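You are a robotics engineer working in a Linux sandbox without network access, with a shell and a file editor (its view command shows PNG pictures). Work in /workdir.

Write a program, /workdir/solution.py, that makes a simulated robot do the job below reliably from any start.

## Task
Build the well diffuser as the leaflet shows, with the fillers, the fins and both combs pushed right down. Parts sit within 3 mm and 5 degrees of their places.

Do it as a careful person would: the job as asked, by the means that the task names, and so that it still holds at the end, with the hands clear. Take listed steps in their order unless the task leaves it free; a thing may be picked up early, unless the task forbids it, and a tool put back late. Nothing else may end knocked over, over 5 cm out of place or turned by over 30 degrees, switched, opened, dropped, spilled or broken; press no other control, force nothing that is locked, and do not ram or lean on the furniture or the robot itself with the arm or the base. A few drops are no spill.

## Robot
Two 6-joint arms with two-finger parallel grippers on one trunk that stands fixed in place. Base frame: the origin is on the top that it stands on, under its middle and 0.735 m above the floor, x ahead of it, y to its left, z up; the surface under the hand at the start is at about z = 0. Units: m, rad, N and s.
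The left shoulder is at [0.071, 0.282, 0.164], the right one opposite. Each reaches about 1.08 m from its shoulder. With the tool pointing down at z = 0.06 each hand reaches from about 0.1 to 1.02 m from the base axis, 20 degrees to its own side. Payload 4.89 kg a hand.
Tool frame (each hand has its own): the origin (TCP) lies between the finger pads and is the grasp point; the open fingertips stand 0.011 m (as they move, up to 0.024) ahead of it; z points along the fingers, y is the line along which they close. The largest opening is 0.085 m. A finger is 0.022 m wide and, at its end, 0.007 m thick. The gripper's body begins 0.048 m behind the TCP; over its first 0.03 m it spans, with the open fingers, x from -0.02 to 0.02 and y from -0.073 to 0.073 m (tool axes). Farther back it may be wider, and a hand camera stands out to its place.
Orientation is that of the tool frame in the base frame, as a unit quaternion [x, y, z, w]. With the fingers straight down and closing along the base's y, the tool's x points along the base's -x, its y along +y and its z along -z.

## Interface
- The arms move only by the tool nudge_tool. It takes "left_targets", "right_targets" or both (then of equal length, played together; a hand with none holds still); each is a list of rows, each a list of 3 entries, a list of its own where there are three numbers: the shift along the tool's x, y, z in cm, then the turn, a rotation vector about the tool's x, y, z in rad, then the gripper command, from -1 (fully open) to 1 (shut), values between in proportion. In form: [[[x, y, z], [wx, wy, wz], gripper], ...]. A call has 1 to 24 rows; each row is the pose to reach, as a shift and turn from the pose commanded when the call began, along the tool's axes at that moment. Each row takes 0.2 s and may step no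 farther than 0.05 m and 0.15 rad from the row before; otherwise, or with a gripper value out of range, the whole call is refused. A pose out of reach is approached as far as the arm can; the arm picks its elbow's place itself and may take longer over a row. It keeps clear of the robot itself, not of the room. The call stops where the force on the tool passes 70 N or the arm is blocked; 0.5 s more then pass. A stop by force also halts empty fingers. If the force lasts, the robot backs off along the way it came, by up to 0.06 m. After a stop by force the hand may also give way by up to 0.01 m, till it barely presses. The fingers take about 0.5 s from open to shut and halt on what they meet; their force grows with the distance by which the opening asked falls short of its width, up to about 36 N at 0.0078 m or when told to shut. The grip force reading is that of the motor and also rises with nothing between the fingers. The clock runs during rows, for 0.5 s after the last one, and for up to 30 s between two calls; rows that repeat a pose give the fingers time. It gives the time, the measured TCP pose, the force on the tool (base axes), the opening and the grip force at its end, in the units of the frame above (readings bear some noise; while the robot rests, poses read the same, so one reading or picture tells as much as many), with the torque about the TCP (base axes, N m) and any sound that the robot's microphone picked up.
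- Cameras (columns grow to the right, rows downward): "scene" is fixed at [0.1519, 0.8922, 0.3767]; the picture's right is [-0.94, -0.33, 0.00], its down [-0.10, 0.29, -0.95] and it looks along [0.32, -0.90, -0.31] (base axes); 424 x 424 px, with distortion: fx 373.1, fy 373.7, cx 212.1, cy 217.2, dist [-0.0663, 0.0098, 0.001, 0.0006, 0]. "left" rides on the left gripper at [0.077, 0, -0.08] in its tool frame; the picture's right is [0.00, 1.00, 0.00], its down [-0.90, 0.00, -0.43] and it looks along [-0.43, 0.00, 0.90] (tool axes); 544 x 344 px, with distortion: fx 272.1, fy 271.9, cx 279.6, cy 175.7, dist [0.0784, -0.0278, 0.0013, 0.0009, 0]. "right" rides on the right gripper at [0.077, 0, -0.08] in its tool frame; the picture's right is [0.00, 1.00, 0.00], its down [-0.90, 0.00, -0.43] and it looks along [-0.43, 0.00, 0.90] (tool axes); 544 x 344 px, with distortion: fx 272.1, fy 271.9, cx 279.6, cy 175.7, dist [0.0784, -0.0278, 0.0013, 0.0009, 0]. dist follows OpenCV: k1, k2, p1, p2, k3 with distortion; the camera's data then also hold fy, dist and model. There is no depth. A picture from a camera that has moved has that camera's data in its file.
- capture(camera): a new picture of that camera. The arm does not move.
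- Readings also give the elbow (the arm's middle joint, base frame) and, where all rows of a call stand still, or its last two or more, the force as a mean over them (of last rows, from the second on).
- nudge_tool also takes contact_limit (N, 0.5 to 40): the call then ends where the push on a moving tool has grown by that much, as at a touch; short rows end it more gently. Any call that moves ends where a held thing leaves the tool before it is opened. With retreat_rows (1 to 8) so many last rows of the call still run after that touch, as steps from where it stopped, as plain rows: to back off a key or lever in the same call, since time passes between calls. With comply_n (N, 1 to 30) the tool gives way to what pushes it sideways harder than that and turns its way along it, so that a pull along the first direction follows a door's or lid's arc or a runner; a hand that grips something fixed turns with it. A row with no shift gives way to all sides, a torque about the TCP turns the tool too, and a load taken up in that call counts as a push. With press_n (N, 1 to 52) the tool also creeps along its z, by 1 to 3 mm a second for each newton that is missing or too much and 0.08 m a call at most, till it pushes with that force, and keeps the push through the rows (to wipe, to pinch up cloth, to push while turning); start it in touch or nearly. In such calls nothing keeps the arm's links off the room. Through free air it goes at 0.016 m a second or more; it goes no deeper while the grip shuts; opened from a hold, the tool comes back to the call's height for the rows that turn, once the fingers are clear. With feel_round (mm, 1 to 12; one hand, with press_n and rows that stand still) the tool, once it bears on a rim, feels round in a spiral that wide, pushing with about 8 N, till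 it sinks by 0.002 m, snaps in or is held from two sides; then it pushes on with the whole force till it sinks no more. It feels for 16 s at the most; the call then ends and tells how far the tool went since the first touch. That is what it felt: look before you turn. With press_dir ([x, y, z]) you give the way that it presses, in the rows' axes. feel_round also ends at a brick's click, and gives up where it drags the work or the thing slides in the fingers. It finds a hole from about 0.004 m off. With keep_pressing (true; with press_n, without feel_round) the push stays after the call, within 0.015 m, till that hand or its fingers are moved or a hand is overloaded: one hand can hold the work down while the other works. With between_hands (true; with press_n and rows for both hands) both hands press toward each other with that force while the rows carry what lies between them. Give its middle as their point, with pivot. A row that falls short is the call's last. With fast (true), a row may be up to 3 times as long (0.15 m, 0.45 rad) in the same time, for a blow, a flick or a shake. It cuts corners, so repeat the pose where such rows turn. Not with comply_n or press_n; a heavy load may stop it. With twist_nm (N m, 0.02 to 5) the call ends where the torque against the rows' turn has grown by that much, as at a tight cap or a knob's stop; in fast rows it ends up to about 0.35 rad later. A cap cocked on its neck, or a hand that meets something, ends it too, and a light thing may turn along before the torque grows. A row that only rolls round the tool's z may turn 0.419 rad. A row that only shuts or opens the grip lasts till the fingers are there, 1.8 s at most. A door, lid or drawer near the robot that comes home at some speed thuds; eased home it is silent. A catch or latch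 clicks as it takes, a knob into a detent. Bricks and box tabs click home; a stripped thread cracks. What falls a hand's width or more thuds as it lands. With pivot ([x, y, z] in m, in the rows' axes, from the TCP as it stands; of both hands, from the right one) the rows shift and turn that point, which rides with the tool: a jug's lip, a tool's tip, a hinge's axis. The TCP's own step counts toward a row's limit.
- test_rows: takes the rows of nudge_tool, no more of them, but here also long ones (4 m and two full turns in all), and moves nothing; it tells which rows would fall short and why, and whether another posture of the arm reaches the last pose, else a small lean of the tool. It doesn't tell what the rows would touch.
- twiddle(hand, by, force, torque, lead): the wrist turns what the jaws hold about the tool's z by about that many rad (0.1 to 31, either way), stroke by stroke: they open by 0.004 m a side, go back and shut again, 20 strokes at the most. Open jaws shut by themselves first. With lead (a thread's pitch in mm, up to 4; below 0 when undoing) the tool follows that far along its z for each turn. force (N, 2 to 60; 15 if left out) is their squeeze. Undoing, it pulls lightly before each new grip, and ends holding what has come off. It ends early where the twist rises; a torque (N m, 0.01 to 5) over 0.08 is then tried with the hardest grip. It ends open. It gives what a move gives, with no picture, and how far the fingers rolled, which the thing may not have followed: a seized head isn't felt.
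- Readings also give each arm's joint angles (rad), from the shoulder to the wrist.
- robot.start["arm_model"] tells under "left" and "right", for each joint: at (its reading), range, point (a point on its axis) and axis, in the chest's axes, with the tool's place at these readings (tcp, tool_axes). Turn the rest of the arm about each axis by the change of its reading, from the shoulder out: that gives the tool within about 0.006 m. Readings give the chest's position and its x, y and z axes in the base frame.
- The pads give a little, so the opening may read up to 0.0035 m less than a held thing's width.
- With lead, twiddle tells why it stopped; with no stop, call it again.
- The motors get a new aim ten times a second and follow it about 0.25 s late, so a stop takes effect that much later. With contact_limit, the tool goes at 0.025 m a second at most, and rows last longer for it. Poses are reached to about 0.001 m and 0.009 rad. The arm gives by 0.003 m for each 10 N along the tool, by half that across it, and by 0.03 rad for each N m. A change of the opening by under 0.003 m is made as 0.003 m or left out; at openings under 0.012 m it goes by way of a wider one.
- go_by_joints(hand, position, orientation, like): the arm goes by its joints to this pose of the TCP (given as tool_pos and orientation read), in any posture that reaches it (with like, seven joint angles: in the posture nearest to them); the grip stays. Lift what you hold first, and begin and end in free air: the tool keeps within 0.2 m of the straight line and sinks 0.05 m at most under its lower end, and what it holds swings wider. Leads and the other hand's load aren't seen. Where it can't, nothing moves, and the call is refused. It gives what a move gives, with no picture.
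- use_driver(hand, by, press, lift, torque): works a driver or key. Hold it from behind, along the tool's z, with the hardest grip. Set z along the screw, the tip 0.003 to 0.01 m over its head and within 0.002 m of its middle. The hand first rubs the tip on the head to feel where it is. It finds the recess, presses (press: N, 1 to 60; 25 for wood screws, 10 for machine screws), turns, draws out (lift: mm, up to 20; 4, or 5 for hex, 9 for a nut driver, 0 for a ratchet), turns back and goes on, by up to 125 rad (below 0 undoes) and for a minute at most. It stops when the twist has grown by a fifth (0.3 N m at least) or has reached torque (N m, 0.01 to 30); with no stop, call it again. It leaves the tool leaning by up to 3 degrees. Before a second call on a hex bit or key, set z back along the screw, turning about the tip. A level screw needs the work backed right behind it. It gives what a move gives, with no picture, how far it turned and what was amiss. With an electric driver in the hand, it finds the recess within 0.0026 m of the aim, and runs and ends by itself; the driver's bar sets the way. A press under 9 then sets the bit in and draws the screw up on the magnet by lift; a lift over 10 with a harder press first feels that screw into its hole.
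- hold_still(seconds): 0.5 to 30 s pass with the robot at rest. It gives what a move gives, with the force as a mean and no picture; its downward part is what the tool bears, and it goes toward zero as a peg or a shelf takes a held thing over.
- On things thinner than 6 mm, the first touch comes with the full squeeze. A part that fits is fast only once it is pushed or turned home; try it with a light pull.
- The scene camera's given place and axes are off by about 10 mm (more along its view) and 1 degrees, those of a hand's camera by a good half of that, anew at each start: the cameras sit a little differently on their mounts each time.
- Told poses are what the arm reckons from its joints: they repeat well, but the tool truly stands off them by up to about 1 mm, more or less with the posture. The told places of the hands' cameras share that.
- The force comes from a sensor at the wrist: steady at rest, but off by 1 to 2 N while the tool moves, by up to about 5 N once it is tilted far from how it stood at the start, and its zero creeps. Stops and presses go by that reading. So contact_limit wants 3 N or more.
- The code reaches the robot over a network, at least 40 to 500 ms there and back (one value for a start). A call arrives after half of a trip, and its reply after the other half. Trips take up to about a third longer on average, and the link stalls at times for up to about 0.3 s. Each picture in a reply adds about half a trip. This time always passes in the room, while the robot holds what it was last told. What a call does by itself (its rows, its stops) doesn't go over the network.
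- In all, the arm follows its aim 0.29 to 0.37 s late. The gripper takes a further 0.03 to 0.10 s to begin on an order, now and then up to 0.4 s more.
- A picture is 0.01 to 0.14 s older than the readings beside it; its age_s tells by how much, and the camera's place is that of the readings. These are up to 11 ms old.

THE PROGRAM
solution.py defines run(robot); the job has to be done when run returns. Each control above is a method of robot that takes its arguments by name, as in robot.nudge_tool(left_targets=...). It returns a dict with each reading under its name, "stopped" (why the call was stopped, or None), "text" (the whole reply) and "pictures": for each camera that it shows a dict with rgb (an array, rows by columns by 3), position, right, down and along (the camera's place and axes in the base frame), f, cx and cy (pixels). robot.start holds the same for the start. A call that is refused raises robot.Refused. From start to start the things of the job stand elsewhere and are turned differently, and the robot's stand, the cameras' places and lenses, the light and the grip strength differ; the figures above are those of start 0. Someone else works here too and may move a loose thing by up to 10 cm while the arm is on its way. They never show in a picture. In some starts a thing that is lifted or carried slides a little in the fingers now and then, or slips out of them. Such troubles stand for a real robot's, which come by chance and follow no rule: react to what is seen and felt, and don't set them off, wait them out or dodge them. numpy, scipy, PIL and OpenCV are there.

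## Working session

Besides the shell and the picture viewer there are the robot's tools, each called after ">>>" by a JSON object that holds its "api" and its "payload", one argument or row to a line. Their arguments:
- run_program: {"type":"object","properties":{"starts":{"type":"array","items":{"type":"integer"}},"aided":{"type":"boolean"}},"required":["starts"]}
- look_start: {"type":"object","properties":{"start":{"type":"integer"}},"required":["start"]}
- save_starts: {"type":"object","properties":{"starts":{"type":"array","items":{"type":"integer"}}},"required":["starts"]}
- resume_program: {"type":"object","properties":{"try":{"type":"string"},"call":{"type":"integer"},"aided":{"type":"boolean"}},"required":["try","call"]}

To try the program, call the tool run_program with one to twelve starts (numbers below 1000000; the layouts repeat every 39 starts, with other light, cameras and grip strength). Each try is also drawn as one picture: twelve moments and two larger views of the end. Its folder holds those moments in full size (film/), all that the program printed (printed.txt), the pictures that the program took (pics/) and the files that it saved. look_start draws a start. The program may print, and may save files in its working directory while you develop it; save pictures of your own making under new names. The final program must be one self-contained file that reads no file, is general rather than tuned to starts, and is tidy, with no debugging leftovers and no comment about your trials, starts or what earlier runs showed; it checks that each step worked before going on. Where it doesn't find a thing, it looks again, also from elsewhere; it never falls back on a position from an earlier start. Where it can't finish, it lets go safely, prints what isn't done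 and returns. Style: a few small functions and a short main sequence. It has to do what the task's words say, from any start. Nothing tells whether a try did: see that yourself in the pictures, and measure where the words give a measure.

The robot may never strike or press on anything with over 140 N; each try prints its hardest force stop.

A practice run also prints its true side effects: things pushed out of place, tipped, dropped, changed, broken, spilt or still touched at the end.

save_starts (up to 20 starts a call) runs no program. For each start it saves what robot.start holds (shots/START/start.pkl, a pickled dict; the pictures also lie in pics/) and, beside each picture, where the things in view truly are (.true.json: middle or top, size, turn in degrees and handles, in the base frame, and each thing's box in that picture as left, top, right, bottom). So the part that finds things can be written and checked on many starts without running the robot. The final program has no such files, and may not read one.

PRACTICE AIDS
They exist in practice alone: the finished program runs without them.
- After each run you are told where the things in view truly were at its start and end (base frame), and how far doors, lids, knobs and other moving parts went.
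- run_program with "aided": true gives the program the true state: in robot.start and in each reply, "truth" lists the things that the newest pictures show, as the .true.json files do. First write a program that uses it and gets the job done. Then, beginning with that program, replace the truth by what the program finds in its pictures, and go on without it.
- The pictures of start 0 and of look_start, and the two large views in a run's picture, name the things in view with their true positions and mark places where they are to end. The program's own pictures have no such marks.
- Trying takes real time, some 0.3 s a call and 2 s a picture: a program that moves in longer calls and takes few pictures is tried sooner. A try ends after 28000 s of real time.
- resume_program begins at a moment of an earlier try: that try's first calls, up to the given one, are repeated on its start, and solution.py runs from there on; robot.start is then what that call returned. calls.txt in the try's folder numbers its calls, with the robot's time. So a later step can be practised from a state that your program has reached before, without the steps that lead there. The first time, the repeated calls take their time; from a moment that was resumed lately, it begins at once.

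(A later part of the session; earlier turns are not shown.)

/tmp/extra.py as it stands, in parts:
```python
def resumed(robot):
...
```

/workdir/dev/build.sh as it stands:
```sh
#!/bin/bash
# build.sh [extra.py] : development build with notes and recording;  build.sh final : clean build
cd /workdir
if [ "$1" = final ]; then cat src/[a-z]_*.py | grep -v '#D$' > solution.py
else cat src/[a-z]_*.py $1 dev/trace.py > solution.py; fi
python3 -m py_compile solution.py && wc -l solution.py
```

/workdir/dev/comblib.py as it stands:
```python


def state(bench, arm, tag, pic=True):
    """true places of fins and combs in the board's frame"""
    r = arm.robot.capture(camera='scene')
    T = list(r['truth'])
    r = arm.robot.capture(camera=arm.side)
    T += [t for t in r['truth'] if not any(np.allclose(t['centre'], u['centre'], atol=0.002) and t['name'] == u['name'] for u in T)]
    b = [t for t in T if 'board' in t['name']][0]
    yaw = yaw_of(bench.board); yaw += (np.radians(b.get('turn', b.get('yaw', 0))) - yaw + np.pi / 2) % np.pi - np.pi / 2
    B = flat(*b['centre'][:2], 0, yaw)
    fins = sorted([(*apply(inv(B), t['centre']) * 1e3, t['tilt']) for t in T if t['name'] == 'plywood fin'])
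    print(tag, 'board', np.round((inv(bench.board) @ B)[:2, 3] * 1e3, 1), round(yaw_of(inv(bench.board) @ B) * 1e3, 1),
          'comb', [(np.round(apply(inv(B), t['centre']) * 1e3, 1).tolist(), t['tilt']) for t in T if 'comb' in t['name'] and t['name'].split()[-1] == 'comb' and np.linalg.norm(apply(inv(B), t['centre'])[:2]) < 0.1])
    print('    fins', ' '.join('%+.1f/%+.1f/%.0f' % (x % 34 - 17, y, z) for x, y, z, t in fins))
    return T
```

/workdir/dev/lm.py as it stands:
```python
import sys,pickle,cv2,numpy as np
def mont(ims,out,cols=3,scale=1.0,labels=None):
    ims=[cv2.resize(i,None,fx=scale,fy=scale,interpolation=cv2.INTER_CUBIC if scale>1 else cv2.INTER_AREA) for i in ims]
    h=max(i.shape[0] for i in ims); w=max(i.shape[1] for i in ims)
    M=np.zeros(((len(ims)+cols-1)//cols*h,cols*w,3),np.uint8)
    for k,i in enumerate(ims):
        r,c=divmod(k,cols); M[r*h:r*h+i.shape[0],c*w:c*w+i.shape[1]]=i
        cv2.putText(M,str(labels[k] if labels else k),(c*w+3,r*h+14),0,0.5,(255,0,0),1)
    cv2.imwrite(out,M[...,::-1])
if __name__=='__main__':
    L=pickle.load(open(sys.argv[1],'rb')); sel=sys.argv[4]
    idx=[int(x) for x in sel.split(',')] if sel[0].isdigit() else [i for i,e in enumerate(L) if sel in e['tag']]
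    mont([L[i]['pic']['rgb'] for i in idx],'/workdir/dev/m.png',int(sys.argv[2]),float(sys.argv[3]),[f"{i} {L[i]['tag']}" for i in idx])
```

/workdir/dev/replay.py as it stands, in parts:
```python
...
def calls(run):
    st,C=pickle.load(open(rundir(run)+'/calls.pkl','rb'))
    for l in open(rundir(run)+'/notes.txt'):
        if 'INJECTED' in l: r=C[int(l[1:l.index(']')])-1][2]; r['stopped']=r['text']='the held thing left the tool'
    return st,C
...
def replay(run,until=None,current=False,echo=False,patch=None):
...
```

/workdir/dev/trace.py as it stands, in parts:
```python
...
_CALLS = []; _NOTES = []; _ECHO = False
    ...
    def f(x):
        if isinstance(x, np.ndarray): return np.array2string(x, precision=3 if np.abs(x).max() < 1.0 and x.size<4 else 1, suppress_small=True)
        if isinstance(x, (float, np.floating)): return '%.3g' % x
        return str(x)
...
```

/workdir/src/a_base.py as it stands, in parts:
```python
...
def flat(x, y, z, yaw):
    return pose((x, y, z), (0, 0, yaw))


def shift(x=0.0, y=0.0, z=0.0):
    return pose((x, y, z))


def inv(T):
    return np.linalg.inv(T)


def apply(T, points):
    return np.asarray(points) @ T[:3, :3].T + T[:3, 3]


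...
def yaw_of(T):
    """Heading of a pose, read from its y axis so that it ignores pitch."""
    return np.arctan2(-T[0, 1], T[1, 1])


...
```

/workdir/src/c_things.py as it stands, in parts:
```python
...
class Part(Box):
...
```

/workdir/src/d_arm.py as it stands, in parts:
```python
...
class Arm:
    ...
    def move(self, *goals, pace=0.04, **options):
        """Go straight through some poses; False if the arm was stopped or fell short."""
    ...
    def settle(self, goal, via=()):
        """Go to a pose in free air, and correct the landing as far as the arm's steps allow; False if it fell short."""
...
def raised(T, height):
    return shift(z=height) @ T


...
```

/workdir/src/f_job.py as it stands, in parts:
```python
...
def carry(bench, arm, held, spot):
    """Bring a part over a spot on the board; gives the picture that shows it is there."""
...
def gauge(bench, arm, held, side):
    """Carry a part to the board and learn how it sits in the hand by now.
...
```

>>> {"api": "resume_program", "payload": {
  "try": "061_start137",
  "call": 548,
  "aided": true
}}

```text
start 137: the program ran to its end; ended at 713 s after 20 calls; force stops 0; side effects: well comb1 is still touched; picture: runs/062_start137/film.png
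truly, at the start (base frame, m): grooved backboard middle [0.312, 0.107, 0.016], turned -3.0 degrees; low well filler middle [0.263, -0.057, 0.012], turned 33.0 degrees; low well filler middle [0.301, -0.157, 0.012], turned -90.0 degrees; middling well filler middle [0.145, -0.161, 0.018], turned -77.0 degrees; middling well filler middle [0.427, -0.12, 0.018], turned -75.0 degrees; high well filler middle [0.421, -0.231, 0.024], turned 131.0 degrees; plywood fin middle [0.29, 0.48, 0.045], turned 21.0 degrees; plywood fin middle [0.3, 0.454, 0.045], turned 21.0 degrees; plywood fin middle [0.309, 0.428, 0.045], turned 21.0 degrees; plywood fin middle [0.319, 0.402, 0.045], turned 21.0 degrees; plywood fin middle [0.329, 0.375, 0.045], turned 21.0 degrees; plywood fin middle [0.339, 0.349, 0.045], turned 21.0 degrees; plywood fin middle [0.349, 0.323, 0.045], turned 21.0 degrees; plywood fin middle [0.359, 0.297, 0.045], turned 21.0 degrees; walnut comb middle [0.294, -0.331, 0.04], turned 1.0 degrees; walnut comb middle [0.295, -0.367, 0.04], turned 1.0 degrees
truly, at the end (base frame, m): grooved backboard middle [0.312, 0.109, 0.016], turned -2.0 degrees; low well filler middle [0.414, 0.105, 0.03], turned -2.0 degrees; low well filler middle [0.21, 0.113, 0.03], turned -2.0 degrees; middling well filler middle [0.278, 0.11, 0.036], turned -2.0 degrees; middling well filler middle [0.346, 0.108, 0.036], turned -2.0 degrees; high well filler middle [0.312, 0.109, 0.042], turned 178.0 degrees; plywood fin middle [0.193, 0.114, 0.045], turned -92.0 degrees; plywood fin middle [0.227, 0.113, 0.045], turned -92.0 degrees; plywood fin middle [0.261, 0.111, 0.045], turned -92.0 degrees; plywood fin middle [0.295, 0.11, 0.045], turned -92.0 degrees; plywood fin middle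 [0.329, 0.109, 0.045], turned -92.0 degrees; plywood fin middle [0.363, 0.107, 0.045], turned -92.0 degrees; plywood fin middle [0.397, 0.106, 0.045], turned -92.0 degrees; plywood fin middle [0.431, 0.104, 0.045], turned -93.0 degrees; walnut comb middle [0.314, 0.164, 0.08], turned 178.0 degrees; walnut comb middle [0.295, -0.367, 0.04], turned 1.0 degrees
start board [-0.5  0.7] -0.0 comb [([-0.1, -55.0, 119.0], 0)]
    fins +0.9/+0.9/45 -0.1/+0.0/45 -0.0/+0.2/45 +0.0/-0.6/45 +0.0/-0.4/45 +0.0/-0.2/45 +0.1/-1.0/45 +0.1/-0.8/45
{'name': 'grooved backboard', 'centre': [0.312, 0.109, 0.016], 'size': [0.276, 0.152, 0.032], 'yaw': -2.0, 'tilt': 0, 'foot_top_z': [0.0, 0.032]}
{'name': 'walnut comb', 'centre': [0.314, 0.164, 0.119], 'size': [0.266, 0.006, 0.064], 'yaw': 178.0, 'tilt': 0, 'foot_top_z': [0.087, 0.151]}
{'name': 'walnut comb', 'centre': [0.295, -0.367, 0.04], 'size': [0.266, 0.006, 0.064], 'yaw': 1.0, 'tilt': 0, 'foot_top_z': [0.008, 0.072]}
40 False [ 0.4910961   0.12196519 87.0330162 ] [-0.8  0.9  0.5]
40 board [-0.5  0.7] -0.0 comb [([-0.1, -55.0, 90.0], 0)]
    fins +0.9/+0.9/45 -0.1/+0.0/45 -0.0/+0.2/45 +0.0/-0.6/45 +0.0/-0.4/45 +0.0/-0.2/45 +0.1/-1.0/45 +0.1/-0.8/45
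35 False [ 0.4910961   0.32196519 82.5330162 ] [0. 1. 0.]
35 board [-0.5  0.7] -0.0 comb [([-0.1, -55.0, 85.0], 0)]
    fins +0.9/+0.9/45 -0.1/+0.0/45 -0.0/+0.2/45 +0.0/-0.6/45 +0.0/-0.4/45 +0.0/-0.2/45 +0.1/-1.0/45 +0.1/-0.8/45
33 False [ 0.5910961   0.22196519 80.0330162 ] [ 0.1  0.3 -0.2]
33 board [-0.5  0.7] -0.0 comb [([-0.1, -55.0, 83.0], 0)]
    fins +0.9/+0.9/45 -0.1/+0.0/45 -0.0/+0.2/45 +0.0/-0.6/45 +0.0/-0.4/45 +0.0/-0.2/45 +0.1/-1.0/45 +0.1/-0.8/45
31 False [1.91096104e-01 2.19651902e-02 7.82330162e+01] [-0.1  0.4  1.2]
31 board [-0.5  0.7] -0.0 comb [([-0.1, -55.0, 81.0], 0)]
    fins -0.1/+0.8/45 -0.1/+0.0/45 -0.0/+0.2/45 +0.0/-0.6/45 +0.0/-0.4/45 +0.0/-0.2/45 +0.1/-1.0/45 +0.1/-0.8/45
29 False [3.91096104e-01 2.19651902e-02 7.66330162e+01] [-0.7  0.5  2.1]
29 board [-0.5  0.7] -0.0 comb [([-1.1, -55.1, 80.0], 1)]
    fins -0.1/+0.8/45 -0.1/+0.0/45 -0.0/+0.2/45 +0.0/-0.6/45 +0.0/-0.4/45 +0.0/-0.2/45 +0.1/-1.0/45 +0.1/-0.8/45
27 False [ 0.2910961   0.32196519 75.7330162 ] [-0.9  0.   3.3]
27 board [-0.5  0.7] -0.0 comb [([-0.1, -55.0, 80.0], 1)]
    fins -0.1/+0.8/45 -0.1/+0.0/45 -0.0/+0.2/45 +0.0/-0.6/45 +0.0/-0.4/45 +0.0/-0.2/45 +0.1/-1.0/45 +0.1/-0.8/45
```

```bash
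cd /workdir/dev; cat > t41.py <<'E'
from replay import *
import cv2
st,C=calls('061_start137')
print([(i,C[i-1][0]) for i in range(517,530)])
P=[]
for i in (523,544):
    if C[i-1][0]=='capture': P.append(list(C[i-1][2]['pictures'].values())[0]['rgb'])
mont(P,'/workdir/dev/m.png',1,2.5,[0,1])
E
python3 t41.py
```

```text
[(517, 'test_rows'), (518, 'test_rows'), (519, 'nudge_tool'), (520, 'capture'), (521, 'test_rows'), (522, 'nudge_tool'), (523, 'capture'), (524, 'test_rows'), (525, 'nudge_tool'), (526, 'nudge_tool'), (527, 'nudge_tool'), (528, 'nudge_tool'), (529, 'nudge_tool')]
```

View /workdir/dev/m.png

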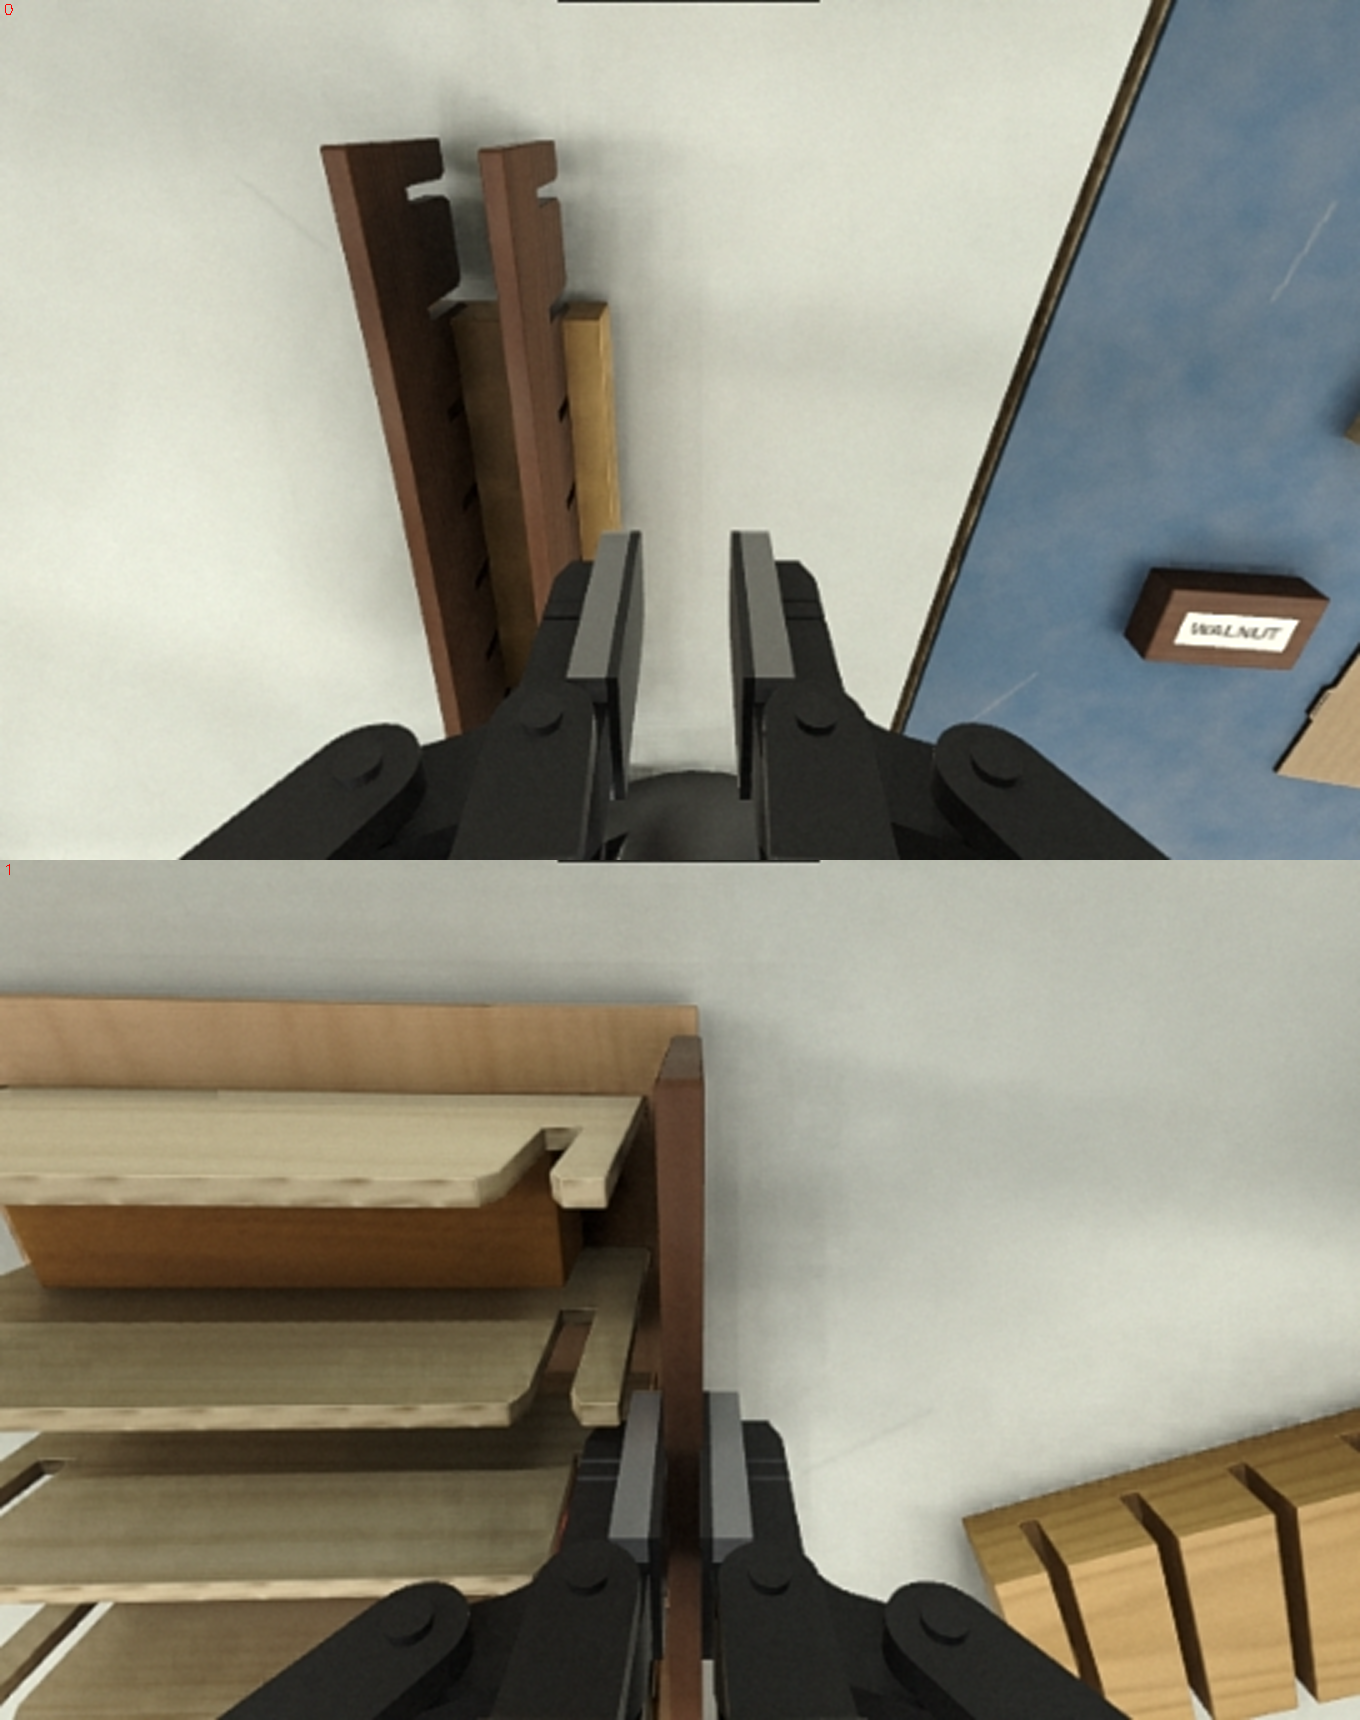

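```bash
cd /workdir/dev; sed -i "s|'%+.1f/%+.1f/%.0f' % (x % 34 - 17, y, z)|'%+.0f/%+.0f/%.0f/%d' % (x % 34 - 17, y, z, t)|" comblib.py; cat comblib.py > /tmp/c1.py; cat >> /tmp/c1.py <<'E'
def run(robot):
    np.set_printoptions(precision=1, suppress=True)
    bench = resumed(robot)
    arm = bench.arms[1]
    goal = raised(arm.tool, -0.069)
    def at(x, z, y=0): return raised(goal, z / 1e3) @ shift(x / 1e3, y / 1e3)
    def show(tag): print(tag, bool(arm.stopped), (inv(goal) @ arm.tool)[:3, 3] * (1e3, 1e3, -1e3), arm.force, _CALLS[-1][2]['right_torque'])
    arm.move(at(0, 36), pace=0.004, contact_limit=7)
    for x in (-3, -2, -1, 0, 1, 2, 3):
        arm.move(at(x - 2, 36), at(x, 36), at(x, 35), pace=0.002); show('above')
        arm.move(at(x, 28), at(x, 28), pace=0.001, contact_limit=7); show(x)
        state(bench, arm, x)
        arm.move(at(x, 36), pace=0.001)
E
python3 resume.py 061_start137 548 /tmp/c1.py
```

```text
1707 solution.py
```

>>> {"api": "resume_program", "payload": {
  "try": "061_start137",
  "call": 548,
  "aided": true
}}

```text
start 137: the program ran to its end; ended at 749 s after 36 calls; force stops 0; side effects: well comb1 is still touched; picture: runs/063_start137/film.png
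truly, at the start (base frame, m): grooved backboard middle [0.312, 0.107, 0.016], turned -3.0 degrees; low well filler middle [0.263, -0.057, 0.012], turned 33.0 degrees; low well filler middle [0.301, -0.157, 0.012], turned -90.0 degrees; middling well filler middle [0.145, -0.161, 0.018], turned -77.0 degrees; middling well filler middle [0.427, -0.12, 0.018], turned -75.0 degrees; high well filler middle [0.421, -0.231, 0.024], turned 131.0 degrees; plywood fin middle [0.29, 0.48, 0.045], turned 21.0 degrees; plywood fin middle [0.3, 0.454, 0.045], turned 21.0 degrees; plywood fin middle [0.309, 0.428, 0.045], turned 21.0 degrees; plywood fin middle [0.319, 0.402, 0.045], turned 21.0 degrees; plywood fin middle [0.329, 0.375, 0.045], turned 21.0 degrees; plywood fin middle [0.339, 0.349, 0.045], turned 21.0 degrees; plywood fin middle [0.349, 0.323, 0.045], turned 21.0 degrees; plywood fin middle [0.359, 0.297, 0.045], turned 21.0 degrees; walnut comb middle [0.294, -0.331, 0.04], turned 1.0 degrees; walnut comb middle [0.295, -0.367, 0.04], turned 1.0 degrees
truly, at the end (base frame, m): grooved backboard middle [0.312, 0.109, 0.016], turned -2.0 degrees; low well filler middle [0.414, 0.105, 0.03], turned -2.0 degrees; low well filler middle [0.21, 0.113, 0.03], turned -2.0 degrees; middling well filler middle [0.278, 0.11, 0.036], turned -2.0 degrees; middling well filler middle [0.346, 0.108, 0.036], turned -2.0 degrees; high well filler middle [0.312, 0.109, 0.042], turned 178.0 degrees; plywood fin middle [0.193, 0.114, 0.045], turned -92.0 degrees; plywood fin middle [0.227, 0.113, 0.045], turned -92.0 degrees; plywood fin middle [0.261, 0.111, 0.045], turned -92.0 degrees; plywood fin middle [0.295, 0.11, 0.045], turned -92.0 degrees; plywood fin middle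 [0.329, 0.109, 0.045], turned -92.0 degrees; plywood fin middle [0.363, 0.107, 0.045], turned -92.0 degrees; plywood fin middle [0.397, 0.106, 0.045], turned -93.0 degrees; plywood fin middle [0.43, 0.104, 0.045], turned -92.0 degrees; walnut comb middle [0.311, 0.164, 0.133], turned 178.0 degrees; walnut comb middle [0.295, -0.367, 0.04], turned 1.0 degrees
above False [-3.   0.2 81.8] [-0.8  0.3  0.3] [-0.05, -0.07, 0.02]
-3 False [-3.1  0.1 75.1] [0.1 0.1 0. ] [-0.02, 0.06, 0.02]
-3 board [-0.5  0.7] -0.0 comb [([-3.1, -55.1, 125.0], 0)]
    fins +1/+1/45/0 -0/+0/45/0 -0/+0/45/0 +0/-1/45/0 +0/-0/45/0 +0/-0/45/0 +0/-1/45/0 +0/-1/45/0
above False [-2.6  0.3 82.4] [-0.2  0.8 -0.2] [-0.11, 0.02, 0.02]
-2 False [-2.3  0.2 75.3] [0.  0.8 0.2] [-0.12, 0.04, 0.04]
-2 board [-0.5  0.7] -0.0 comb [([-2.1, -55.1, 125.0], 0)]
    fins +1/+1/45/0 -0/+0/45/0 -0/+0/45/0 +0/-1/45/0 +0/-0/45/0 +0/-0/45/0 +0/-1/45/0 +0/-1/45/0
above False [-1.9  0.3 81.9] [-0.3  0.6 -0.7] [-0.09, -0.01, 0.0]
-1 False [-1.7  0.1 75.2] [-0.5  0.3  0.5] [-0.05, -0.01, 0.03]
-1 board [-0.5  0.7] -0.0 comb [([-1.1, -55.1, 125.0], 0)]
    fins +1/+1/45/0 -0/+0/45/0 -0/+0/45/0 +0/-1/45/0 +0/-0/45/0 +0/-0/45/0 +0/-1/45/0 +0/-1/45/0
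above False [-0.1 -0.4 82.3] [-0.6  0.6 -0.1] [-0.08, -0.03, 0.01]
0 False [ 0.2 -0.5 74.5] [0.  0.4 0. ] [-0.05, 0.06, 0.02]
0 board [-0.5  0.7] -0.0 comb [([-0.1, -55.0, 124.0], 0)]
    fins +1/+1/45/0 -0/+0/45/0 -0/+0/45/0 +0/-1/45/0 +0/-0/45/0 +0/-0/45/0 +0/-1/45/0 +0/-1/45/0
above False [ 0.4 -0.5 81.8] [0.3 1.4 0.2] [-0.22, 0.1, 0.01]
1 False [ 0.5 -0.5 74.8] [-0.1  0.4  0. ] [-0.06, 0.03, 0.03]
1 board [-0.5  0.7] -0.0 comb [([0.9, -55.0, 125.0], 0)]
    fins +1/+1/45/0 -0/+0/45/0 -0/+0/45/0 +0/-1/45/0 +0/-0/45/0 +0/-0/45/0 +0/-1/45/0 +0/-1/45/0
above False [ 1.8 -0.2 82.4] [ 0.2  0.9 -0.8] [-0.14, 0.07, 0.02]
2 False [ 1.6 -0.2 75.2] [-0.3  1.5 -0.1] [-0.21, -0.01, 0.02]
2 board [-0.5  0.7] -0.0 comb [([1.9, -55.0, 125.0], 0)]
    fins +1/+1/45/0 -0/+0/45/0 -0/+0/45/0 +0/-1/45/0 +0/-0/45/0 +0/-0/45/0 +0/-1/45/0 +0/-1/45/0
above False [ 2.9 -0.1 81.4] [-0.3  1.1 -0.5] [-0.15, 0.02, 0.04]
3 False [ 2.8 -0.2 75.2] [-0.5  1.  -0.1] [-0.15, -0.01, 0.02]
3 board [-0.5  0.7] -0.0 comb [([2.9, -54.9, 125.0], 0)]
    fins +1/+1/45/0 -0/+0/45/0 -0/+0/45/0 +0/-1/45/0 +0/-0/45/0 +0/-0/45/0 +0/-1/45/0 +0/-1/45/0
```

```bash
cd /workdir/dev; sed -i 's|    goal = raised(arm.tool, -0.069)|    arm.aim = arm.tool; goal = raised(arm.tool, -0.069)|' /tmp/c1.py; python3 resume.py 061_start137 548 /tmp/c1.py
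```

```text
1707 solution.py
```

>>> {"api": "resume_program", "payload": {
  "try": "061_start137",
  "call": 548,
  "aided": true
}}

```text
start 137: the program ran to its end; ended at 748 s after 36 calls; force stops 0; side effects: well comb1 is still touched; picture: runs/064_start137/film.png
truly, at the start (base frame, m): grooved backboard middle [0.312, 0.107, 0.016], turned -3.0 degrees; low well filler middle [0.263, -0.057, 0.012], turned 33.0 degrees; low well filler middle [0.301, -0.157, 0.012], turned -90.0 degrees; middling well filler middle [0.145, -0.161, 0.018], turned -77.0 degrees; middling well filler middle [0.427, -0.12, 0.018], turned -75.0 degrees; high well filler middle [0.421, -0.231, 0.024], turned 131.0 degrees; plywood fin middle [0.29, 0.48, 0.045], turned 21.0 degrees; plywood fin middle [0.3, 0.454, 0.045], turned 21.0 degrees; plywood fin middle [0.309, 0.428, 0.045], turned 21.0 degrees; plywood fin middle [0.319, 0.402, 0.045], turned 21.0 degrees; plywood fin middle [0.329, 0.375, 0.045], turned 21.0 degrees; plywood fin middle [0.339, 0.349, 0.045], turned 21.0 degrees; plywood fin middle [0.349, 0.323, 0.045], turned 21.0 degrees; plywood fin middle [0.359, 0.297, 0.045], turned 21.0 degrees; walnut comb middle [0.294, -0.331, 0.04], turned 1.0 degrees; walnut comb middle [0.295, -0.367, 0.04], turned 1.0 degrees
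truly, at the end (base frame, m): grooved backboard middle [0.312, 0.109, 0.016], turned -2.0 degrees; low well filler middle [0.413, 0.105, 0.03], turned -2.0 degrees; low well filler middle [0.21, 0.113, 0.03], turned -2.0 degrees; middling well filler middle [0.278, 0.11, 0.036], turned -2.0 degrees; middling well filler middle [0.345, 0.108, 0.036], turned -2.0 degrees; high well filler middle [0.312, 0.109, 0.042], turned 178.0 degrees; plywood fin middle [0.193, 0.114, 0.045], turned -92.0 degrees; plywood fin middle [0.227, 0.113, 0.045], turned -92.0 degrees; plywood fin middle [0.261, 0.112, 0.045], turned -92.0 degrees; plywood fin middle [0.295, 0.11, 0.045], turned -92.0 degrees; plywood fin middle [0.329, 0.109, 0.045], turned -92.0 degrees; plywood fin middle [0.362, 0.107, 0.048], turned -92.0 degrees; plywood fin middle [0.396, 0.106, 0.045], turned -92.0 degrees; plywood fin middle [0.43, 0.105, 0.045], turned -92.0 degrees; walnut comb middle [0.312, 0.164, 0.087], turned 178.0 degrees; walnut comb middle [0.295, -0.367, 0.04], turned 1.0 degrees
above False [-3.2 -0.  35.8] [-2.3  0.8  1.1] [-0.06, 0.16, 0.05]
-3 True [-2.6  0.1 34.3] [-2.1  0.5  0.9] [-0.08, 0.05, 0.03]
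-3 board [-0.5  0.7] -0.0 comb [([-2.1, -55.1, 85.0], 0)]
    fins -1/+1/45/2 -1/+1/45/2 -1/+0/45/2 -1/-1/45/2 -1/-0/45/0 +0/-1/45/0 -1/-1/45/0 -1/-1/45/0
above False [-2.8  0.1 35.5] [-0.8  0.4 -0.8] [-0.09, -0.08, 0.02]
-2 False [-2.2  0.2 29.8] [-2.   0.1  3.6] [-0.01, -0.22, 0.01]
-2 board [-1.5  0.6] -0.0 comb [([-1.1, -55.1, 81.0], 1)]
    fins -0/+1/45/1 -0/+1/45/1 -0/+0/45/1 +0/-1/45/1 +1/-0/45/0 +0/-1/45/0 +0/-1/45/0 +0/-1/45/1
above False [-1.9  0.1 35. ] [0.6 0.9 0.1] [-0.21, 0.12, 0.0]
-1 False [-1.6 -0.  28.9] [-0.8  0.7  3. ] [-0.1, -0.18, 0.02]
-1 board [-1.5  0.6] -0.0 comb [([-1.1, -55.1, 80.0], 1)]
    fins -0/+1/45/1 -0/+1/45/1 -0/+0/45/1 +0/-1/45/1 +1/-0/45/0 +0/-1/45/0 +0/-1/45/1 +0/-1/45/1
above False [-0.9  0.3 35.2] [-0.3  0.4 -0.2] [-0.05, 0.0, 0.02]
0 False [-0.9 -0.1 29. ] [-0.3  0.3  2. ] [-0.05, -0.28, 0.02]
0 board [-1.5  0.6] -0.0 comb [([-0.1, -55.0, 80.0], 1)]
    fins -0/+1/45/0 -0/+1/45/0 -0/+0/45/0 +0/-1/45/0 +0/-0/45/0 +0/-1/45/1 +0/-1/45/1 +0/-1/45/0
above False [ 0.2 -0.2 35.4] [ 0.7  0.6 -0.1] [-0.04, 0.08, -0.01]
1 False [ 0.2 -0.4 28.4] [0.1 0.8 0.6] [-0.11, 0.0, -0.02]
1 board [-1.5  0.6] -0.0 comb [([1.9, -55.0, 79.0], 0)]
    fins +1/+1/45/1 +1/+0/45/1 +1/+0/45/1 +1/-1/45/1 +1/-0/45/0 +1/-1/45/0 +1/-1/45/0 +1/-1/45/2
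above False [ 1.  -0.3 35.6] [0.6 1.3 0.1] [-0.15, -0.04, 0.03]
2 False [ 0.4 -0.3 28.9] [0.5 1.  0.6] [-0.12, -0.01, 0.0]
2 board [-1.5  0.6] -0.0 comb [([1.9, -55.0, 80.0], 1)]
    fins +1/+1/45/1 +1/+0/45/1 +1/+0/45/1 +1/-1/45/1 +1/-0/45/0 +1/-1/45/0 +1/-1/45/0 +1/-1/45/1
above False [ 1.6  0.2 35.3] [2.  0.6 0. ] [-0.14, -0.2, -0.04]
3 False [ 1.9 -0.4 29.1] [2.4 0.5 1.5] [-0.11, -0.32, 0.0]
3 board [-0.5  0.7] -0.0 comb [([1.9, -55.0, 80.0], 1)]
    fins +1/+1/45/2 +1/+0/45/2 +1/+0/45/2 +1/-1/45/2 +0/-0/45/1 +0/-1/45/1 +0/-1/45/1 +1/-1/45/2
```

```bash
cd /workdir/dev; cat comblib.py > /tmp/c1.py; cat >> /tmp/c1.py <<'E'
def run(robot):
    np.set_printoptions(precision=1, suppress=True)
    bench = resumed(robot)
    arm = bench.arms[1]
    arm.aim = arm.tool; goal = raised(arm.tool, -0.069)
    def at(x, z, y=0): return raised(goal, z / 1e3) @ shift(x / 1e3, y / 1e3)
    def show(tag):
        r = robot.hold_still(seconds=0.6)
        print(tag, bool(arm.stopped), (inv(goal) @ arm.tool)[:3, 3] * (1e3, 1e3, -1e3), r['right_mean force'], r['right_torque'])
    show('free')
    arm.move(at(0, 50), pace=0.004, contact_limit=7); show(50)
    for y in (-1.5, 0, 1.5, 0):
        arm.move(at(0, 50, y), pace=0.001); show(('y', y))
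    state(bench, arm, 'y')
    for z in (44, 40, 38, 36):
        arm.move(at(0, z), at(-3, z), pace=0.001); show(z)
        state(bench, arm, z)
        arm.move(at(0, z), pace=0.001)
E
python3 resume.py 061_start137 548 /tmp/c1.py
```

```text
1712 solution.py
```

>>> {"api": "resume_program", "payload": {
  "try": "061_start137",
  "call": 548,
  "aided": true
}}

```text
start 137: the program ran to its end; ended at 735 s after 33 calls; force stops 0; side effects: well comb1 is still touched; picture: runs/065_start137/film.png
truly, at the start (base frame, m): grooved backboard middle [0.312, 0.107, 0.016], turned -3.0 degrees; low well filler middle [0.263, -0.057, 0.012], turned 33.0 degrees; low well filler middle [0.301, -0.157, 0.012], turned -90.0 degrees; middling well filler middle [0.145, -0.161, 0.018], turned -77.0 degrees; middling well filler middle [0.427, -0.12, 0.018], turned -75.0 degrees; high well filler middle [0.421, -0.231, 0.024], turned 131.0 degrees; plywood fin middle [0.29, 0.48, 0.045], turned 21.0 degrees; plywood fin middle [0.3, 0.454, 0.045], turned 21.0 degrees; plywood fin middle [0.309, 0.428, 0.045], turned 21.0 degrees; plywood fin middle [0.319, 0.402, 0.045], turned 21.0 degrees; plywood fin middle [0.329, 0.375, 0.045], turned 21.0 degrees; plywood fin middle [0.339, 0.349, 0.045], turned 21.0 degrees; plywood fin middle [0.349, 0.323, 0.045], turned 21.0 degrees; plywood fin middle [0.359, 0.297, 0.045], turned 21.0 degrees; walnut comb middle [0.294, -0.331, 0.04], turned 1.0 degrees; walnut comb middle [0.295, -0.367, 0.04], turned 1.0 degrees
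truly, at the end (base frame, m): grooved backboard middle [0.312, 0.109, 0.016], turned -2.0 degrees; low well filler middle [0.414, 0.105, 0.03], turned -2.0 degrees; low well filler middle [0.21, 0.113, 0.03], turned -2.0 degrees; middling well filler middle [0.278, 0.11, 0.036], turned -2.0 degrees; middling well filler middle [0.346, 0.108, 0.036], turned -2.0 degrees; high well filler middle [0.312, 0.109, 0.042], turned 178.0 degrees; plywood fin middle [0.193, 0.114, 0.045], turned -92.0 degrees; plywood fin middle [0.227, 0.113, 0.045], turned -92.0 degrees; plywood fin middle [0.261, 0.111, 0.045], turned -92.0 degrees; plywood fin middle [0.295, 0.11, 0.045], turned -92.0 degrees; plywood fin middle [0.329, 0.109, 0.045], turned -92.0 degrees; plywood fin middle [0.363, 0.107, 0.045], turned -92.0 degrees; plywood fin middle [0.397, 0.106, 0.045], turned -92.0 degrees; plywood fin middle [0.43, 0.105, 0.045], turned -92.0 degrees; walnut comb middle [0.314, 0.163, 0.087], turned 178.0 degrees; walnut comb middle [0.295, -0.367, 0.04], turned 1.0 degrees
free False [ 0.1 -0.  69. ] [-0.6, 1.18, 0.2] [-0.17, -0.06, 0.02]
50 False [-0.5  0.  50. ] [-0.48, 0.27, 0.14] [-0.02, -0.01, 0.02]
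('y', -1.5) False [-0.7 -1.8 49.8] [-0.26, 0.75, -0.04] [-0.06, -0.01, 0.02]
('y', 0) False [-0.5  0.2 50.3] [0.27, 0.16, -0.38] [-0.08, 0.09, -0.02]
('y', 1.5) False [-0.8  0.7 49.8] [0.06, -0.88, -0.36] [-0.08, 0.04, -0.06]
('y', 0) False [-0.3 -0.1 49.3] [-0.12, 0.71, -0.08] [-0.1, 0.03, -0.04]
y board [-0.5  0.7] -0.0 comb [([-0.1, -55.0, 100.0], 0)]
    fins +1/-0/45/0 -0/+0/45/0 -0/+0/45/0 +1/-1/45/0 +0/-1/45/0 +0/-1/45/0 +0/-1/45/0 +0/-1/45/0
44 False [-3.1  0.3 43.8] [-2.54, 0.56, 0.0] [-0.18, 0.01, -0.05]
44 board [-0.5  0.7] -0.0 comb [([-3.1, -55.1, 94.0], 0)]
    fins -1/-0/45/2 -1/-0/45/3 -1/+0/45/3 +1/-1/45/0 +0/-0/45/0 +0/-1/45/0 +0/-1/45/0 +0/-1/45/0
40 False [-2.7 -0.1 39.6] [-1.04, 0.76, 0.25] [-0.11, -0.01, -0.01]
40 board [-0.5  0.7] -0.0 comb [([-3.1, -54.1, 90.0], 0)]
    fins -1/-0/45/2 +1/+0/45/0 -1/+0/45/3 +1/-1/45/0 +0/-0/45/0 +0/-1/45/0 +0/-1/45/0 +0/-1/45/0
38 False [-3.2 -0.1 38.4] [-2.99, -0.15, 0.67] [-0.12, 0.02, -0.05]
38 board [-0.5  0.7] -0.0 comb [([-3.1, -55.1, 88.0], 0)]
    fins -1/-0/45/2 -0/+0/45/0 -1/+0/45/3 +0/-1/45/0 +0/-0/45/0 +0/-1/45/0 +0/-1/45/0 +0/-1/45/0
36 False [-2.5 -0.3 35.9] [-2.2, 0.46, 1.39] [-0.04, 0.12, -0.01]
36 board [-0.5  0.7] -0.0 comb [([-3.1, -54.1, 86.0], 0)]
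    fins -0/-0/45/1 -0/+0/45/0 -1/+0/45/3 +0/-1/45/0 +0/-0/45/0 +0/-1/45/0 +0/-1/45/0 +0/-1/45/0
```

```bash
cd /workdir/dev; cat > comblib.py <<'E'


def state(bench, arm, tag):
    T = arm.robot.capture(camera='scene')['truth']
    b = [t for t in T if 'board' in t['name']][0]
    yaw = yaw_of(bench.board)
    B = flat(*b['centre'][:2], 0, yaw)
    fins = sorted([(*apply(inv(B), t['centre']) * 1e3, t['tilt']) for t in T if t['name'] == 'plywood fin'])
    comb = [t for t in T if t['name'] == 'walnut comb' and np.linalg.norm(apply(inv(B), t['centre'])[:2]) < 0.1]
    return '%s comb %s fins z %s tilt %s' % (tag, [(round(t['centre'][2] * 1e3 - 50), t['tilt']) for t in comb], ''.join('%d' % min(9, round(z - 45)) for x, y, z, t in fins), ''.join('%d' % min(t, 9) for x, y, z, t in fins))

def torque(arm):
    return np.round(arm.tool[:3, :3].T @ _CALLS[-1][2][arm.side + '_torque'], 2)
E
cat > t42.py <<'E'
from replay import *
import sys
run,call=sys.argv[1],int(sys.argv[2])
ns=replay(run,until=call); f=ns['frames']['insert']
print('\nHELD=Part("comb",np.array(%s))\nSIDE=np.array(%s)\nARM=%d'%(f['held'].place.tolist(),f['side'].tolist(),f['arm'].side=='right'))
E
python3 t42.py 061_start137 548 > /tmp/held137.py
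cat comblib.py /tmp/held137.py > /tmp/c1.py; cat >> /tmp/c1.py <<'E'
def run(robot):
    np.set_printoptions(precision=1, suppress=True)
    bench = resumed(robot)
    arm = bench.arms[ARM]; arm.aim = arm.tool; held = HELD
    for k, (dx, dy, dyaw) in enumerate([(0, 0, 0), (0, 1, 0), (0, -1, 0), (1, 0, 8), (-1, 0, -8), (1.5, 1, -8), (-1.5, -1, 8)]):
        side = SIDE @ flat(dx / 1e3, dy / 1e3, 0, dyaw / 1e3)
        def at(height, radius=0, angle=0):
            return bench.board @ side @ shift(radius * np.cos(angle), radius * np.sin(angle), height) @ inv(held.place)
        def show(tag): print('  ', state(bench, arm, tag) if 0 else '', end=''); tq = torque(arm); print(state(bench, arm, tag), bool(arm.stopped), (inv(at(0)) @ arm.tool)[:3, 3] * (1e3, 1e3, -1e3), arm.force, tq.tolist())
        if k: held = gauge(bench, arm, held, SIDE); carry(bench, arm, held, SIDE)
        print(dx, dy, dyaw)
        arm.settle(at(0.069))
        arm.move(at(0.034), pace=0.002, contact_limit=7)
        arm.move(*[at(0.034 - 0.007 * k / 32, 0.0018, k * np.pi / 4) for k in range(33)], at(0.026), pace=0.0025, contact_limit=12); show('wound')
        arm.move(at(0.02), pace=0.002, contact_limit=7); show('down')
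        arm.move(at(0.07), pace=0.004); show('up')
E
python3 resume.py 061_start137 548 /tmp/c1.py
```

```text
1711 solution.py
```

>>> {"api": "resume_program", "payload": {
  "try": "061_start137",
  "call": 548,
  "aided": true
}}

```text
start 137: the program ran to its end; ended at 945 s after 142 calls; force stops 0; side effects: well comb1 is still touched; picture: runs/066_start137/film.png
truly, at the start (base frame, m): grooved backboard middle [0.312, 0.107, 0.016], turned -3.0 degrees; low well filler middle [0.263, -0.057, 0.012], turned 33.0 degrees; low well filler middle [0.301, -0.157, 0.012], turned -90.0 degrees; middling well filler middle [0.145, -0.161, 0.018], turned -77.0 degrees; middling well filler middle [0.427, -0.12, 0.018], turned -75.0 degrees; high well filler middle [0.421, -0.231, 0.024], turned 131.0 degrees; plywood fin middle [0.29, 0.48, 0.045], turned 21.0 degrees; plywood fin middle [0.3, 0.454, 0.045], turned 21.0 degrees; plywood fin middle [0.309, 0.428, 0.045], turned 21.0 degrees; plywood fin middle [0.319, 0.402, 0.045], turned 21.0 degrees; plywood fin middle [0.329, 0.375, 0.045], turned 21.0 degrees; plywood fin middle [0.339, 0.349, 0.045], turned 21.0 degrees; plywood fin middle [0.349, 0.323, 0.045], turned 21.0 degrees; plywood fin middle [0.359, 0.297, 0.045], turned 21.0 degrees; walnut comb middle [0.294, -0.331, 0.04], turned 1.0 degrees; walnut comb middle [0.295, -0.367, 0.04], turned 1.0 degrees
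truly, at the end (base frame, m): grooved backboard middle [0.311, 0.109, 0.016], turned -2.0 degrees; low well filler middle [0.413, 0.105, 0.03], turned -2.0 degrees; low well filler middle [0.209, 0.113, 0.03], turned -2.0 degrees; middling well filler middle [0.277, 0.11, 0.036], turned -2.0 degrees; middling well filler middle [0.345, 0.108, 0.036], turned -2.0 degrees; high well filler middle [0.311, 0.109, 0.042], turned 178.0 degrees; plywood fin middle [0.192, 0.113, 0.045], turned -92.0 degrees; plywood fin middle [0.226, 0.112, 0.045], turned -92.0 degrees; plywood fin middle [0.258, 0.111, 0.045], turned -92.0 degrees; plywood fin middle [0.294, 0.11, 0.045], turned -92.0 degrees; plywood fin middle [0.328, 0.109, 0.045], turned -92.0 degrees; plywood fin middle [0.362, 0.108, 0.045], turned -92.0 degrees; plywood fin middle [0.396, 0.107, 0.045], turned -92.0 degrees; plywood fin middle [0.43, 0.105, 0.045], turned -92.0 degrees; walnut comb middle [0.315, 0.164, 0.119], turned 179.0 degrees; walnut comb middle [0.295, -0.367, 0.04], turned 1.0 degrees
0 0 0
   wound comb [(26, 0)] fins z 00000000 tilt 10000000 False [-0.   0.3 26.1] [-0.2  0.5 -0.1] [0.12, 0.02, 0.04]
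   down comb [(20, 0)] fins z 00000000 tilt 00000000 False [-0.3  0.4 20. ] [-0.2 -0.1  0.6] [0.05, -0.01, 0.03]
   up comb [(70, 0)] fins z 00000000 tilt 00000000 False [-0.7 -0.1 69.5] [ 0.2  0.8 -0.5] [0.12, 0.07, 0.01]
0 1 0
   wound comb [(25, 0)] fins z 00000000 tilt 11111111 False [ 0.3  0.  25.6] [-0.4  1.1  0.4] [0.07, -0.04, -0.06]
   down comb [(19, 0)] fins z 00000000 tilt 11111111 False [ 0.4  0.  19.3] [-0.3  0.6  0.8] [0.09, 0.01, -0.04]
   up comb [(69, 0)] fins z 00000000 tilt 00000000 False [-0.2 -0.6 69.3] [-0.4  1.3 -1.4] [0.16, -0.01, 0.0]
0 -1 0
   wound comb [(26, 0)] fins z 00000000 tilt 11011122 False [ 0.4 -0.1 26.3] [-0.3  0.5  0. ] [0.11, 0.02, -0.03]
   down comb [(20, 0)] fins z 00000000 tilt 00000111 False [ 0.1 -0.2 20.2] [-0.3  0.7 -0.3] [0.12, -0.02, -0.02]
   up comb [(70, 0)] fins z 00000000 tilt 00000000 False [ 0.2  0.6 70.4] [-0.3  0.9  0. ] [0.15, -0.01, -0.01]
1 0 8
   wound comb [(26, 0)] fins z 00000000 tilt 11111211 False [ 0.3 -0.4 26.9] [0.5 0.4 1.1] [0.19, 0.09, 0.09]
   down comb [(21, 0)] fins z 00000000 tilt 21111111 False [ 0.2 -0.5 21. ] [-0.3  0.7  0.6] [0.2, -0.05, 0.09]
   up comb [(70, 0)] fins z 00000000 tilt 00000000 False [ 0.4 -0.6 70.9] [ 0.5  1.3 -0.9] [0.19, 0.11, 0.01]
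-1 0 -8
   wound comb [(31, 1)] fins z 00000000 tilt 00000414 False [ 0.   0.5 31.3] [-1.5 -1.5 12.8] [0.12, 0.06, -0.01]
   down comb [(31, 1)] fins z 00000000 tilt 00000414 True [ 0.   0.5 31.4] [-0.8 -0.5  2.6] [0.12, -0.05, -0.03]
   up comb [(69, 1)] fins z 00000000 tilt 00000404 False [-0.  -0.7 69.6] [-0.2  0.5 -0.7] [0.08, 0.01, 0.0]
1.5 1 -8
   wound comb [(27, 0)] fins z 00000000 tilt 22112323 False [ 0.1  0.4 26.8] [1.3 0.8 1.2] [0.1, -0.24, -0.03]
   down comb [(21, 0)] fins z 00000000 tilt 22111323 False [-0.2  0.5 20.4] [0.6 1.2 0.2] [0.16, -0.07, -0.03]
   up comb [(70, 0)] fins z 00000000 tilt 00000323 False [ 0.   0.  70.3] [ 0.3  0.5 -0.6] [0.07, 0.08, -0.0]
-1.5 -1 8
   wound comb [(31, 0)] fins z 00000000 tilt 20000304 False [ 0.2 -0.  31.1] [-1.5 -0.6 12.1] [0.24, 0.06, 0.08]
   down comb [(31, 0)] fins z 00000000 tilt 20000302 True [ 0.2  0.1 31.3] [-0.5 -0.2  2.1] [0.11, 0.01, 0.05]
   up comb [(69, 0)] fins z 00000000 tilt 00000400 False [-1.5 -1.  69.9] [ 0.3  0.3 -0.4] [0.03, 0.1, -0.0]
```

```bash
cd /workdir/dev; cat comblib.py /tmp/held137.py > /tmp/c1.py; cat >> /tmp/c1.py <<'E'
def run(robot):
    np.set_printoptions(precision=1, suppress=True)
    bench = resumed(robot)
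    arm = bench.arms[ARM]; arm.aim = arm.tool; held = HELD
    for k, (dx, dy, dyaw) in enumerate([(0, 0, 0), (0, 1.3, 0), (0, -1.3, 0), (1, 0, 10), (-1, 0, -10), (1.5, 1, -8), (-1.5, -1, 8), (-1.5, 1, 8), (1.5, -1, -8), (2.2, 0, 0), (-2.2, 0, 0)]):
        side = SIDE @ flat(dx / 1e3, dy / 1e3, 0, dyaw / 1e3)
        def at(height, along=0, aside=0):
            return bench.board @ side @ shift(along, aside, height) @ inv(held.place)
        def show(tag): tq = torque(arm); print('  ', state(bench, arm, tag), bool(arm.stopped), (inv(at(0)) @ arm.tool)[:3, 3] * (1e3, 1e3, -1e3), arm.force, tq.tolist())
        if k: held = gauge(bench, arm, held, SIDE); carry(bench, arm, held, SIDE)
        print(dx, dy, dyaw)
        arm.settle(at(0.069))
        arm.move(at(0.034), pace=0.002, contact_limit=7)
        arm.move(*[at(0.033 - 0.0007 * k, 0, 0.0018 * (-1) ** k) for k in range(10)], at(0.026), pace=0.002, contact_limit=12); show('wound')
        arm.move(at(0.02), pace=0.002, contact_limit=7)
        arm.move(at(0.07), pace=0.004); print('  ', state(bench, arm, 'up'))
E
python3 resume.py 061_start137 548 /tmp/c1.py
```

```text
1711 solution.py
```

>>> {"api": "resume_program", "payload": {
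  "try": "061_start137",
  "call": 548,
  "aided": true
}}

```text
start 137: the program ran to its end; ended at 928 s after 132 calls; force stops 0; side effects: well comb1 is still touched; picture: runs/067_start137/film.png
truly, at the start (base frame, m): grooved backboard middle [0.312, 0.107, 0.016], turned -3.0 degrees; low well filler middle [0.263, -0.057, 0.012], turned 33.0 degrees; low well filler middle [0.301, -0.157, 0.012], turned -90.0 degrees; middling well filler middle [0.145, -0.161, 0.018], turned -77.0 degrees; middling well filler middle [0.427, -0.12, 0.018], turned -75.0 degrees; high well filler middle [0.421, -0.231, 0.024], turned 131.0 degrees; plywood fin middle [0.29, 0.48, 0.045], turned 21.0 degrees; plywood fin middle [0.3, 0.454, 0.045], turned 21.0 degrees; plywood fin middle [0.309, 0.428, 0.045], turned 21.0 degrees; plywood fin middle [0.319, 0.402, 0.045], turned 21.0 degrees; plywood fin middle [0.329, 0.375, 0.045], turned 21.0 degrees; plywood fin middle [0.339, 0.349, 0.045], turned 21.0 degrees; plywood fin middle [0.349, 0.323, 0.045], turned 21.0 degrees; plywood fin middle [0.359, 0.297, 0.045], turned 21.0 degrees; walnut comb middle [0.294, -0.331, 0.04], turned 1.0 degrees; walnut comb middle [0.295, -0.367, 0.04], turned 1.0 degrees
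truly, at the end (base frame, m): grooved backboard middle [0.316, 0.11, 0.016], turned -3.0 degrees; low well filler middle [0.417, 0.105, 0.03], turned -3.0 degrees; low well filler middle [0.213, 0.115, 0.03], turned -3.0 degrees; middling well filler middle [0.281, 0.111, 0.036], turned -3.0 degrees; middling well filler middle [0.35, 0.108, 0.036], turned -3.0 degrees; high well filler middle [0.315, 0.11, 0.042], turned 177.0 degrees; plywood fin middle [0.197, 0.115, 0.045], turned -93.0 degrees; plywood fin middle [0.231, 0.114, 0.045], turned -93.0 degrees; plywood fin middle [0.264, 0.112, 0.045], turned -93.0 degrees; plywood fin middle [0.299, 0.111, 0.045], turned -93.0 degrees; plywood fin middle [0.334, 0.122, 0.052], turned -93.0 degrees; plywood fin middle [0.367, 0.11, 0.05], turned -93.0 degrees; plywood fin middle [0.401, 0.106, 0.045], turned -93.0 degrees; plywood fin middle [0.435, 0.104, 0.045], turned -93.0 degrees; walnut comb middle [0.319, 0.185, 0.103], turned 177.0 degrees; walnut comb middle [0.295, -0.367, 0.04], turned 1.0 degrees
0 0 0
   wound comb [(27, 0)] fins z 00000000 tilt 00000000 False [-0.3  0.  26.2] [-0.3  0.4  0.3] [-0.03, 0.01, -0.01]
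   up comb [(70, 0)] fins z 00000000 tilt 00000000
0 1.3 0
   wound comb [(26, 0)] fins z 00000000 tilt 00000000 False [-0.2  0.  25.7] [-0.7  0.6  0.2] [0.07, -0.06, -0.01]
   up comb [(69, 0)] fins z 00000000 tilt 00000000
0 -1.3 0
   wound comb [(26, 1)] fins z 00000111 tilt 00000011 False [-0.1  0.3 25.4] [-0.6 -1.4  0.4] [0.15, -0.07, 0.08]
   up comb [(70, 0)] fins z 00000000 tilt 00000000
1 0 10
   wound comb [(27, 0)] fins z 11000000 tilt 11100000 False [-0.6  0.1 26.8] [ 0.2 -0.2  0.7] [0.11, 0.04, 0.13]
   up comb [(69, 0)] fins z 00000000 tilt 00000000
-1 0 -10
   wound comb [(27, 0)] fins z 00000001 tilt 11111112 False [-0.4  0.  26.7] [-1.   0.6  0.7] [0.21, 0.07, -0.04]
   up comb [(71, 0)] fins z 00000000 tilt 00000000
1.5 1 -8
   wound comb [(25, 0)] fins z 00000000 tilt 11111111 False [-0.3  0.4 25.8] [0.6 0.5 0.6] [0.06, -0.02, -0.04]
   up comb [(69, 0)] fins z 00000000 tilt 00000000
-1.5 -1 8
   wound comb [(33, 3)] fins z 10001000 tilt 00001001 False [ 1.1  0.3 29.4] [-6.6 -0.5  8.8] [0.09, 0.11, 0.04]
   up comb [(74, 3)] fins z 00590000 tilt 00590000
Traceback (most recent call last):
  File "solution.py", line 1704, in run
    try: _run(_Proxy(robot))
         ~~~~^^^^^^^^^^^^^^^
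  File "solution.py", line 1664, in run
    if k: held = gauge(bench, arm, held, SIDE); carry(bench, arm, held, SIDE)
                                                ~~~~~^^^^^^^^^^^^^^^^^^^^^^^^
  File "solution.py", line 1419, in carry
    hover = hover_over(bench, held, board @ spot) @ inv(held.place) @ shift(-0.008 * (not held.thin))
            ~~~~~~~~~~^^^^^^^^^^^^^^^^^^^^^^^^^^^
  File "solution.py", line 1252, in hover_over
    return raised(target, clear + 0.11 * part.size[0] - (target[2, 3] - part.size[2] / 2))
                                         ^^^^^^^^^
AttributeError: 'NoneType' object has no attribute 'size'
```

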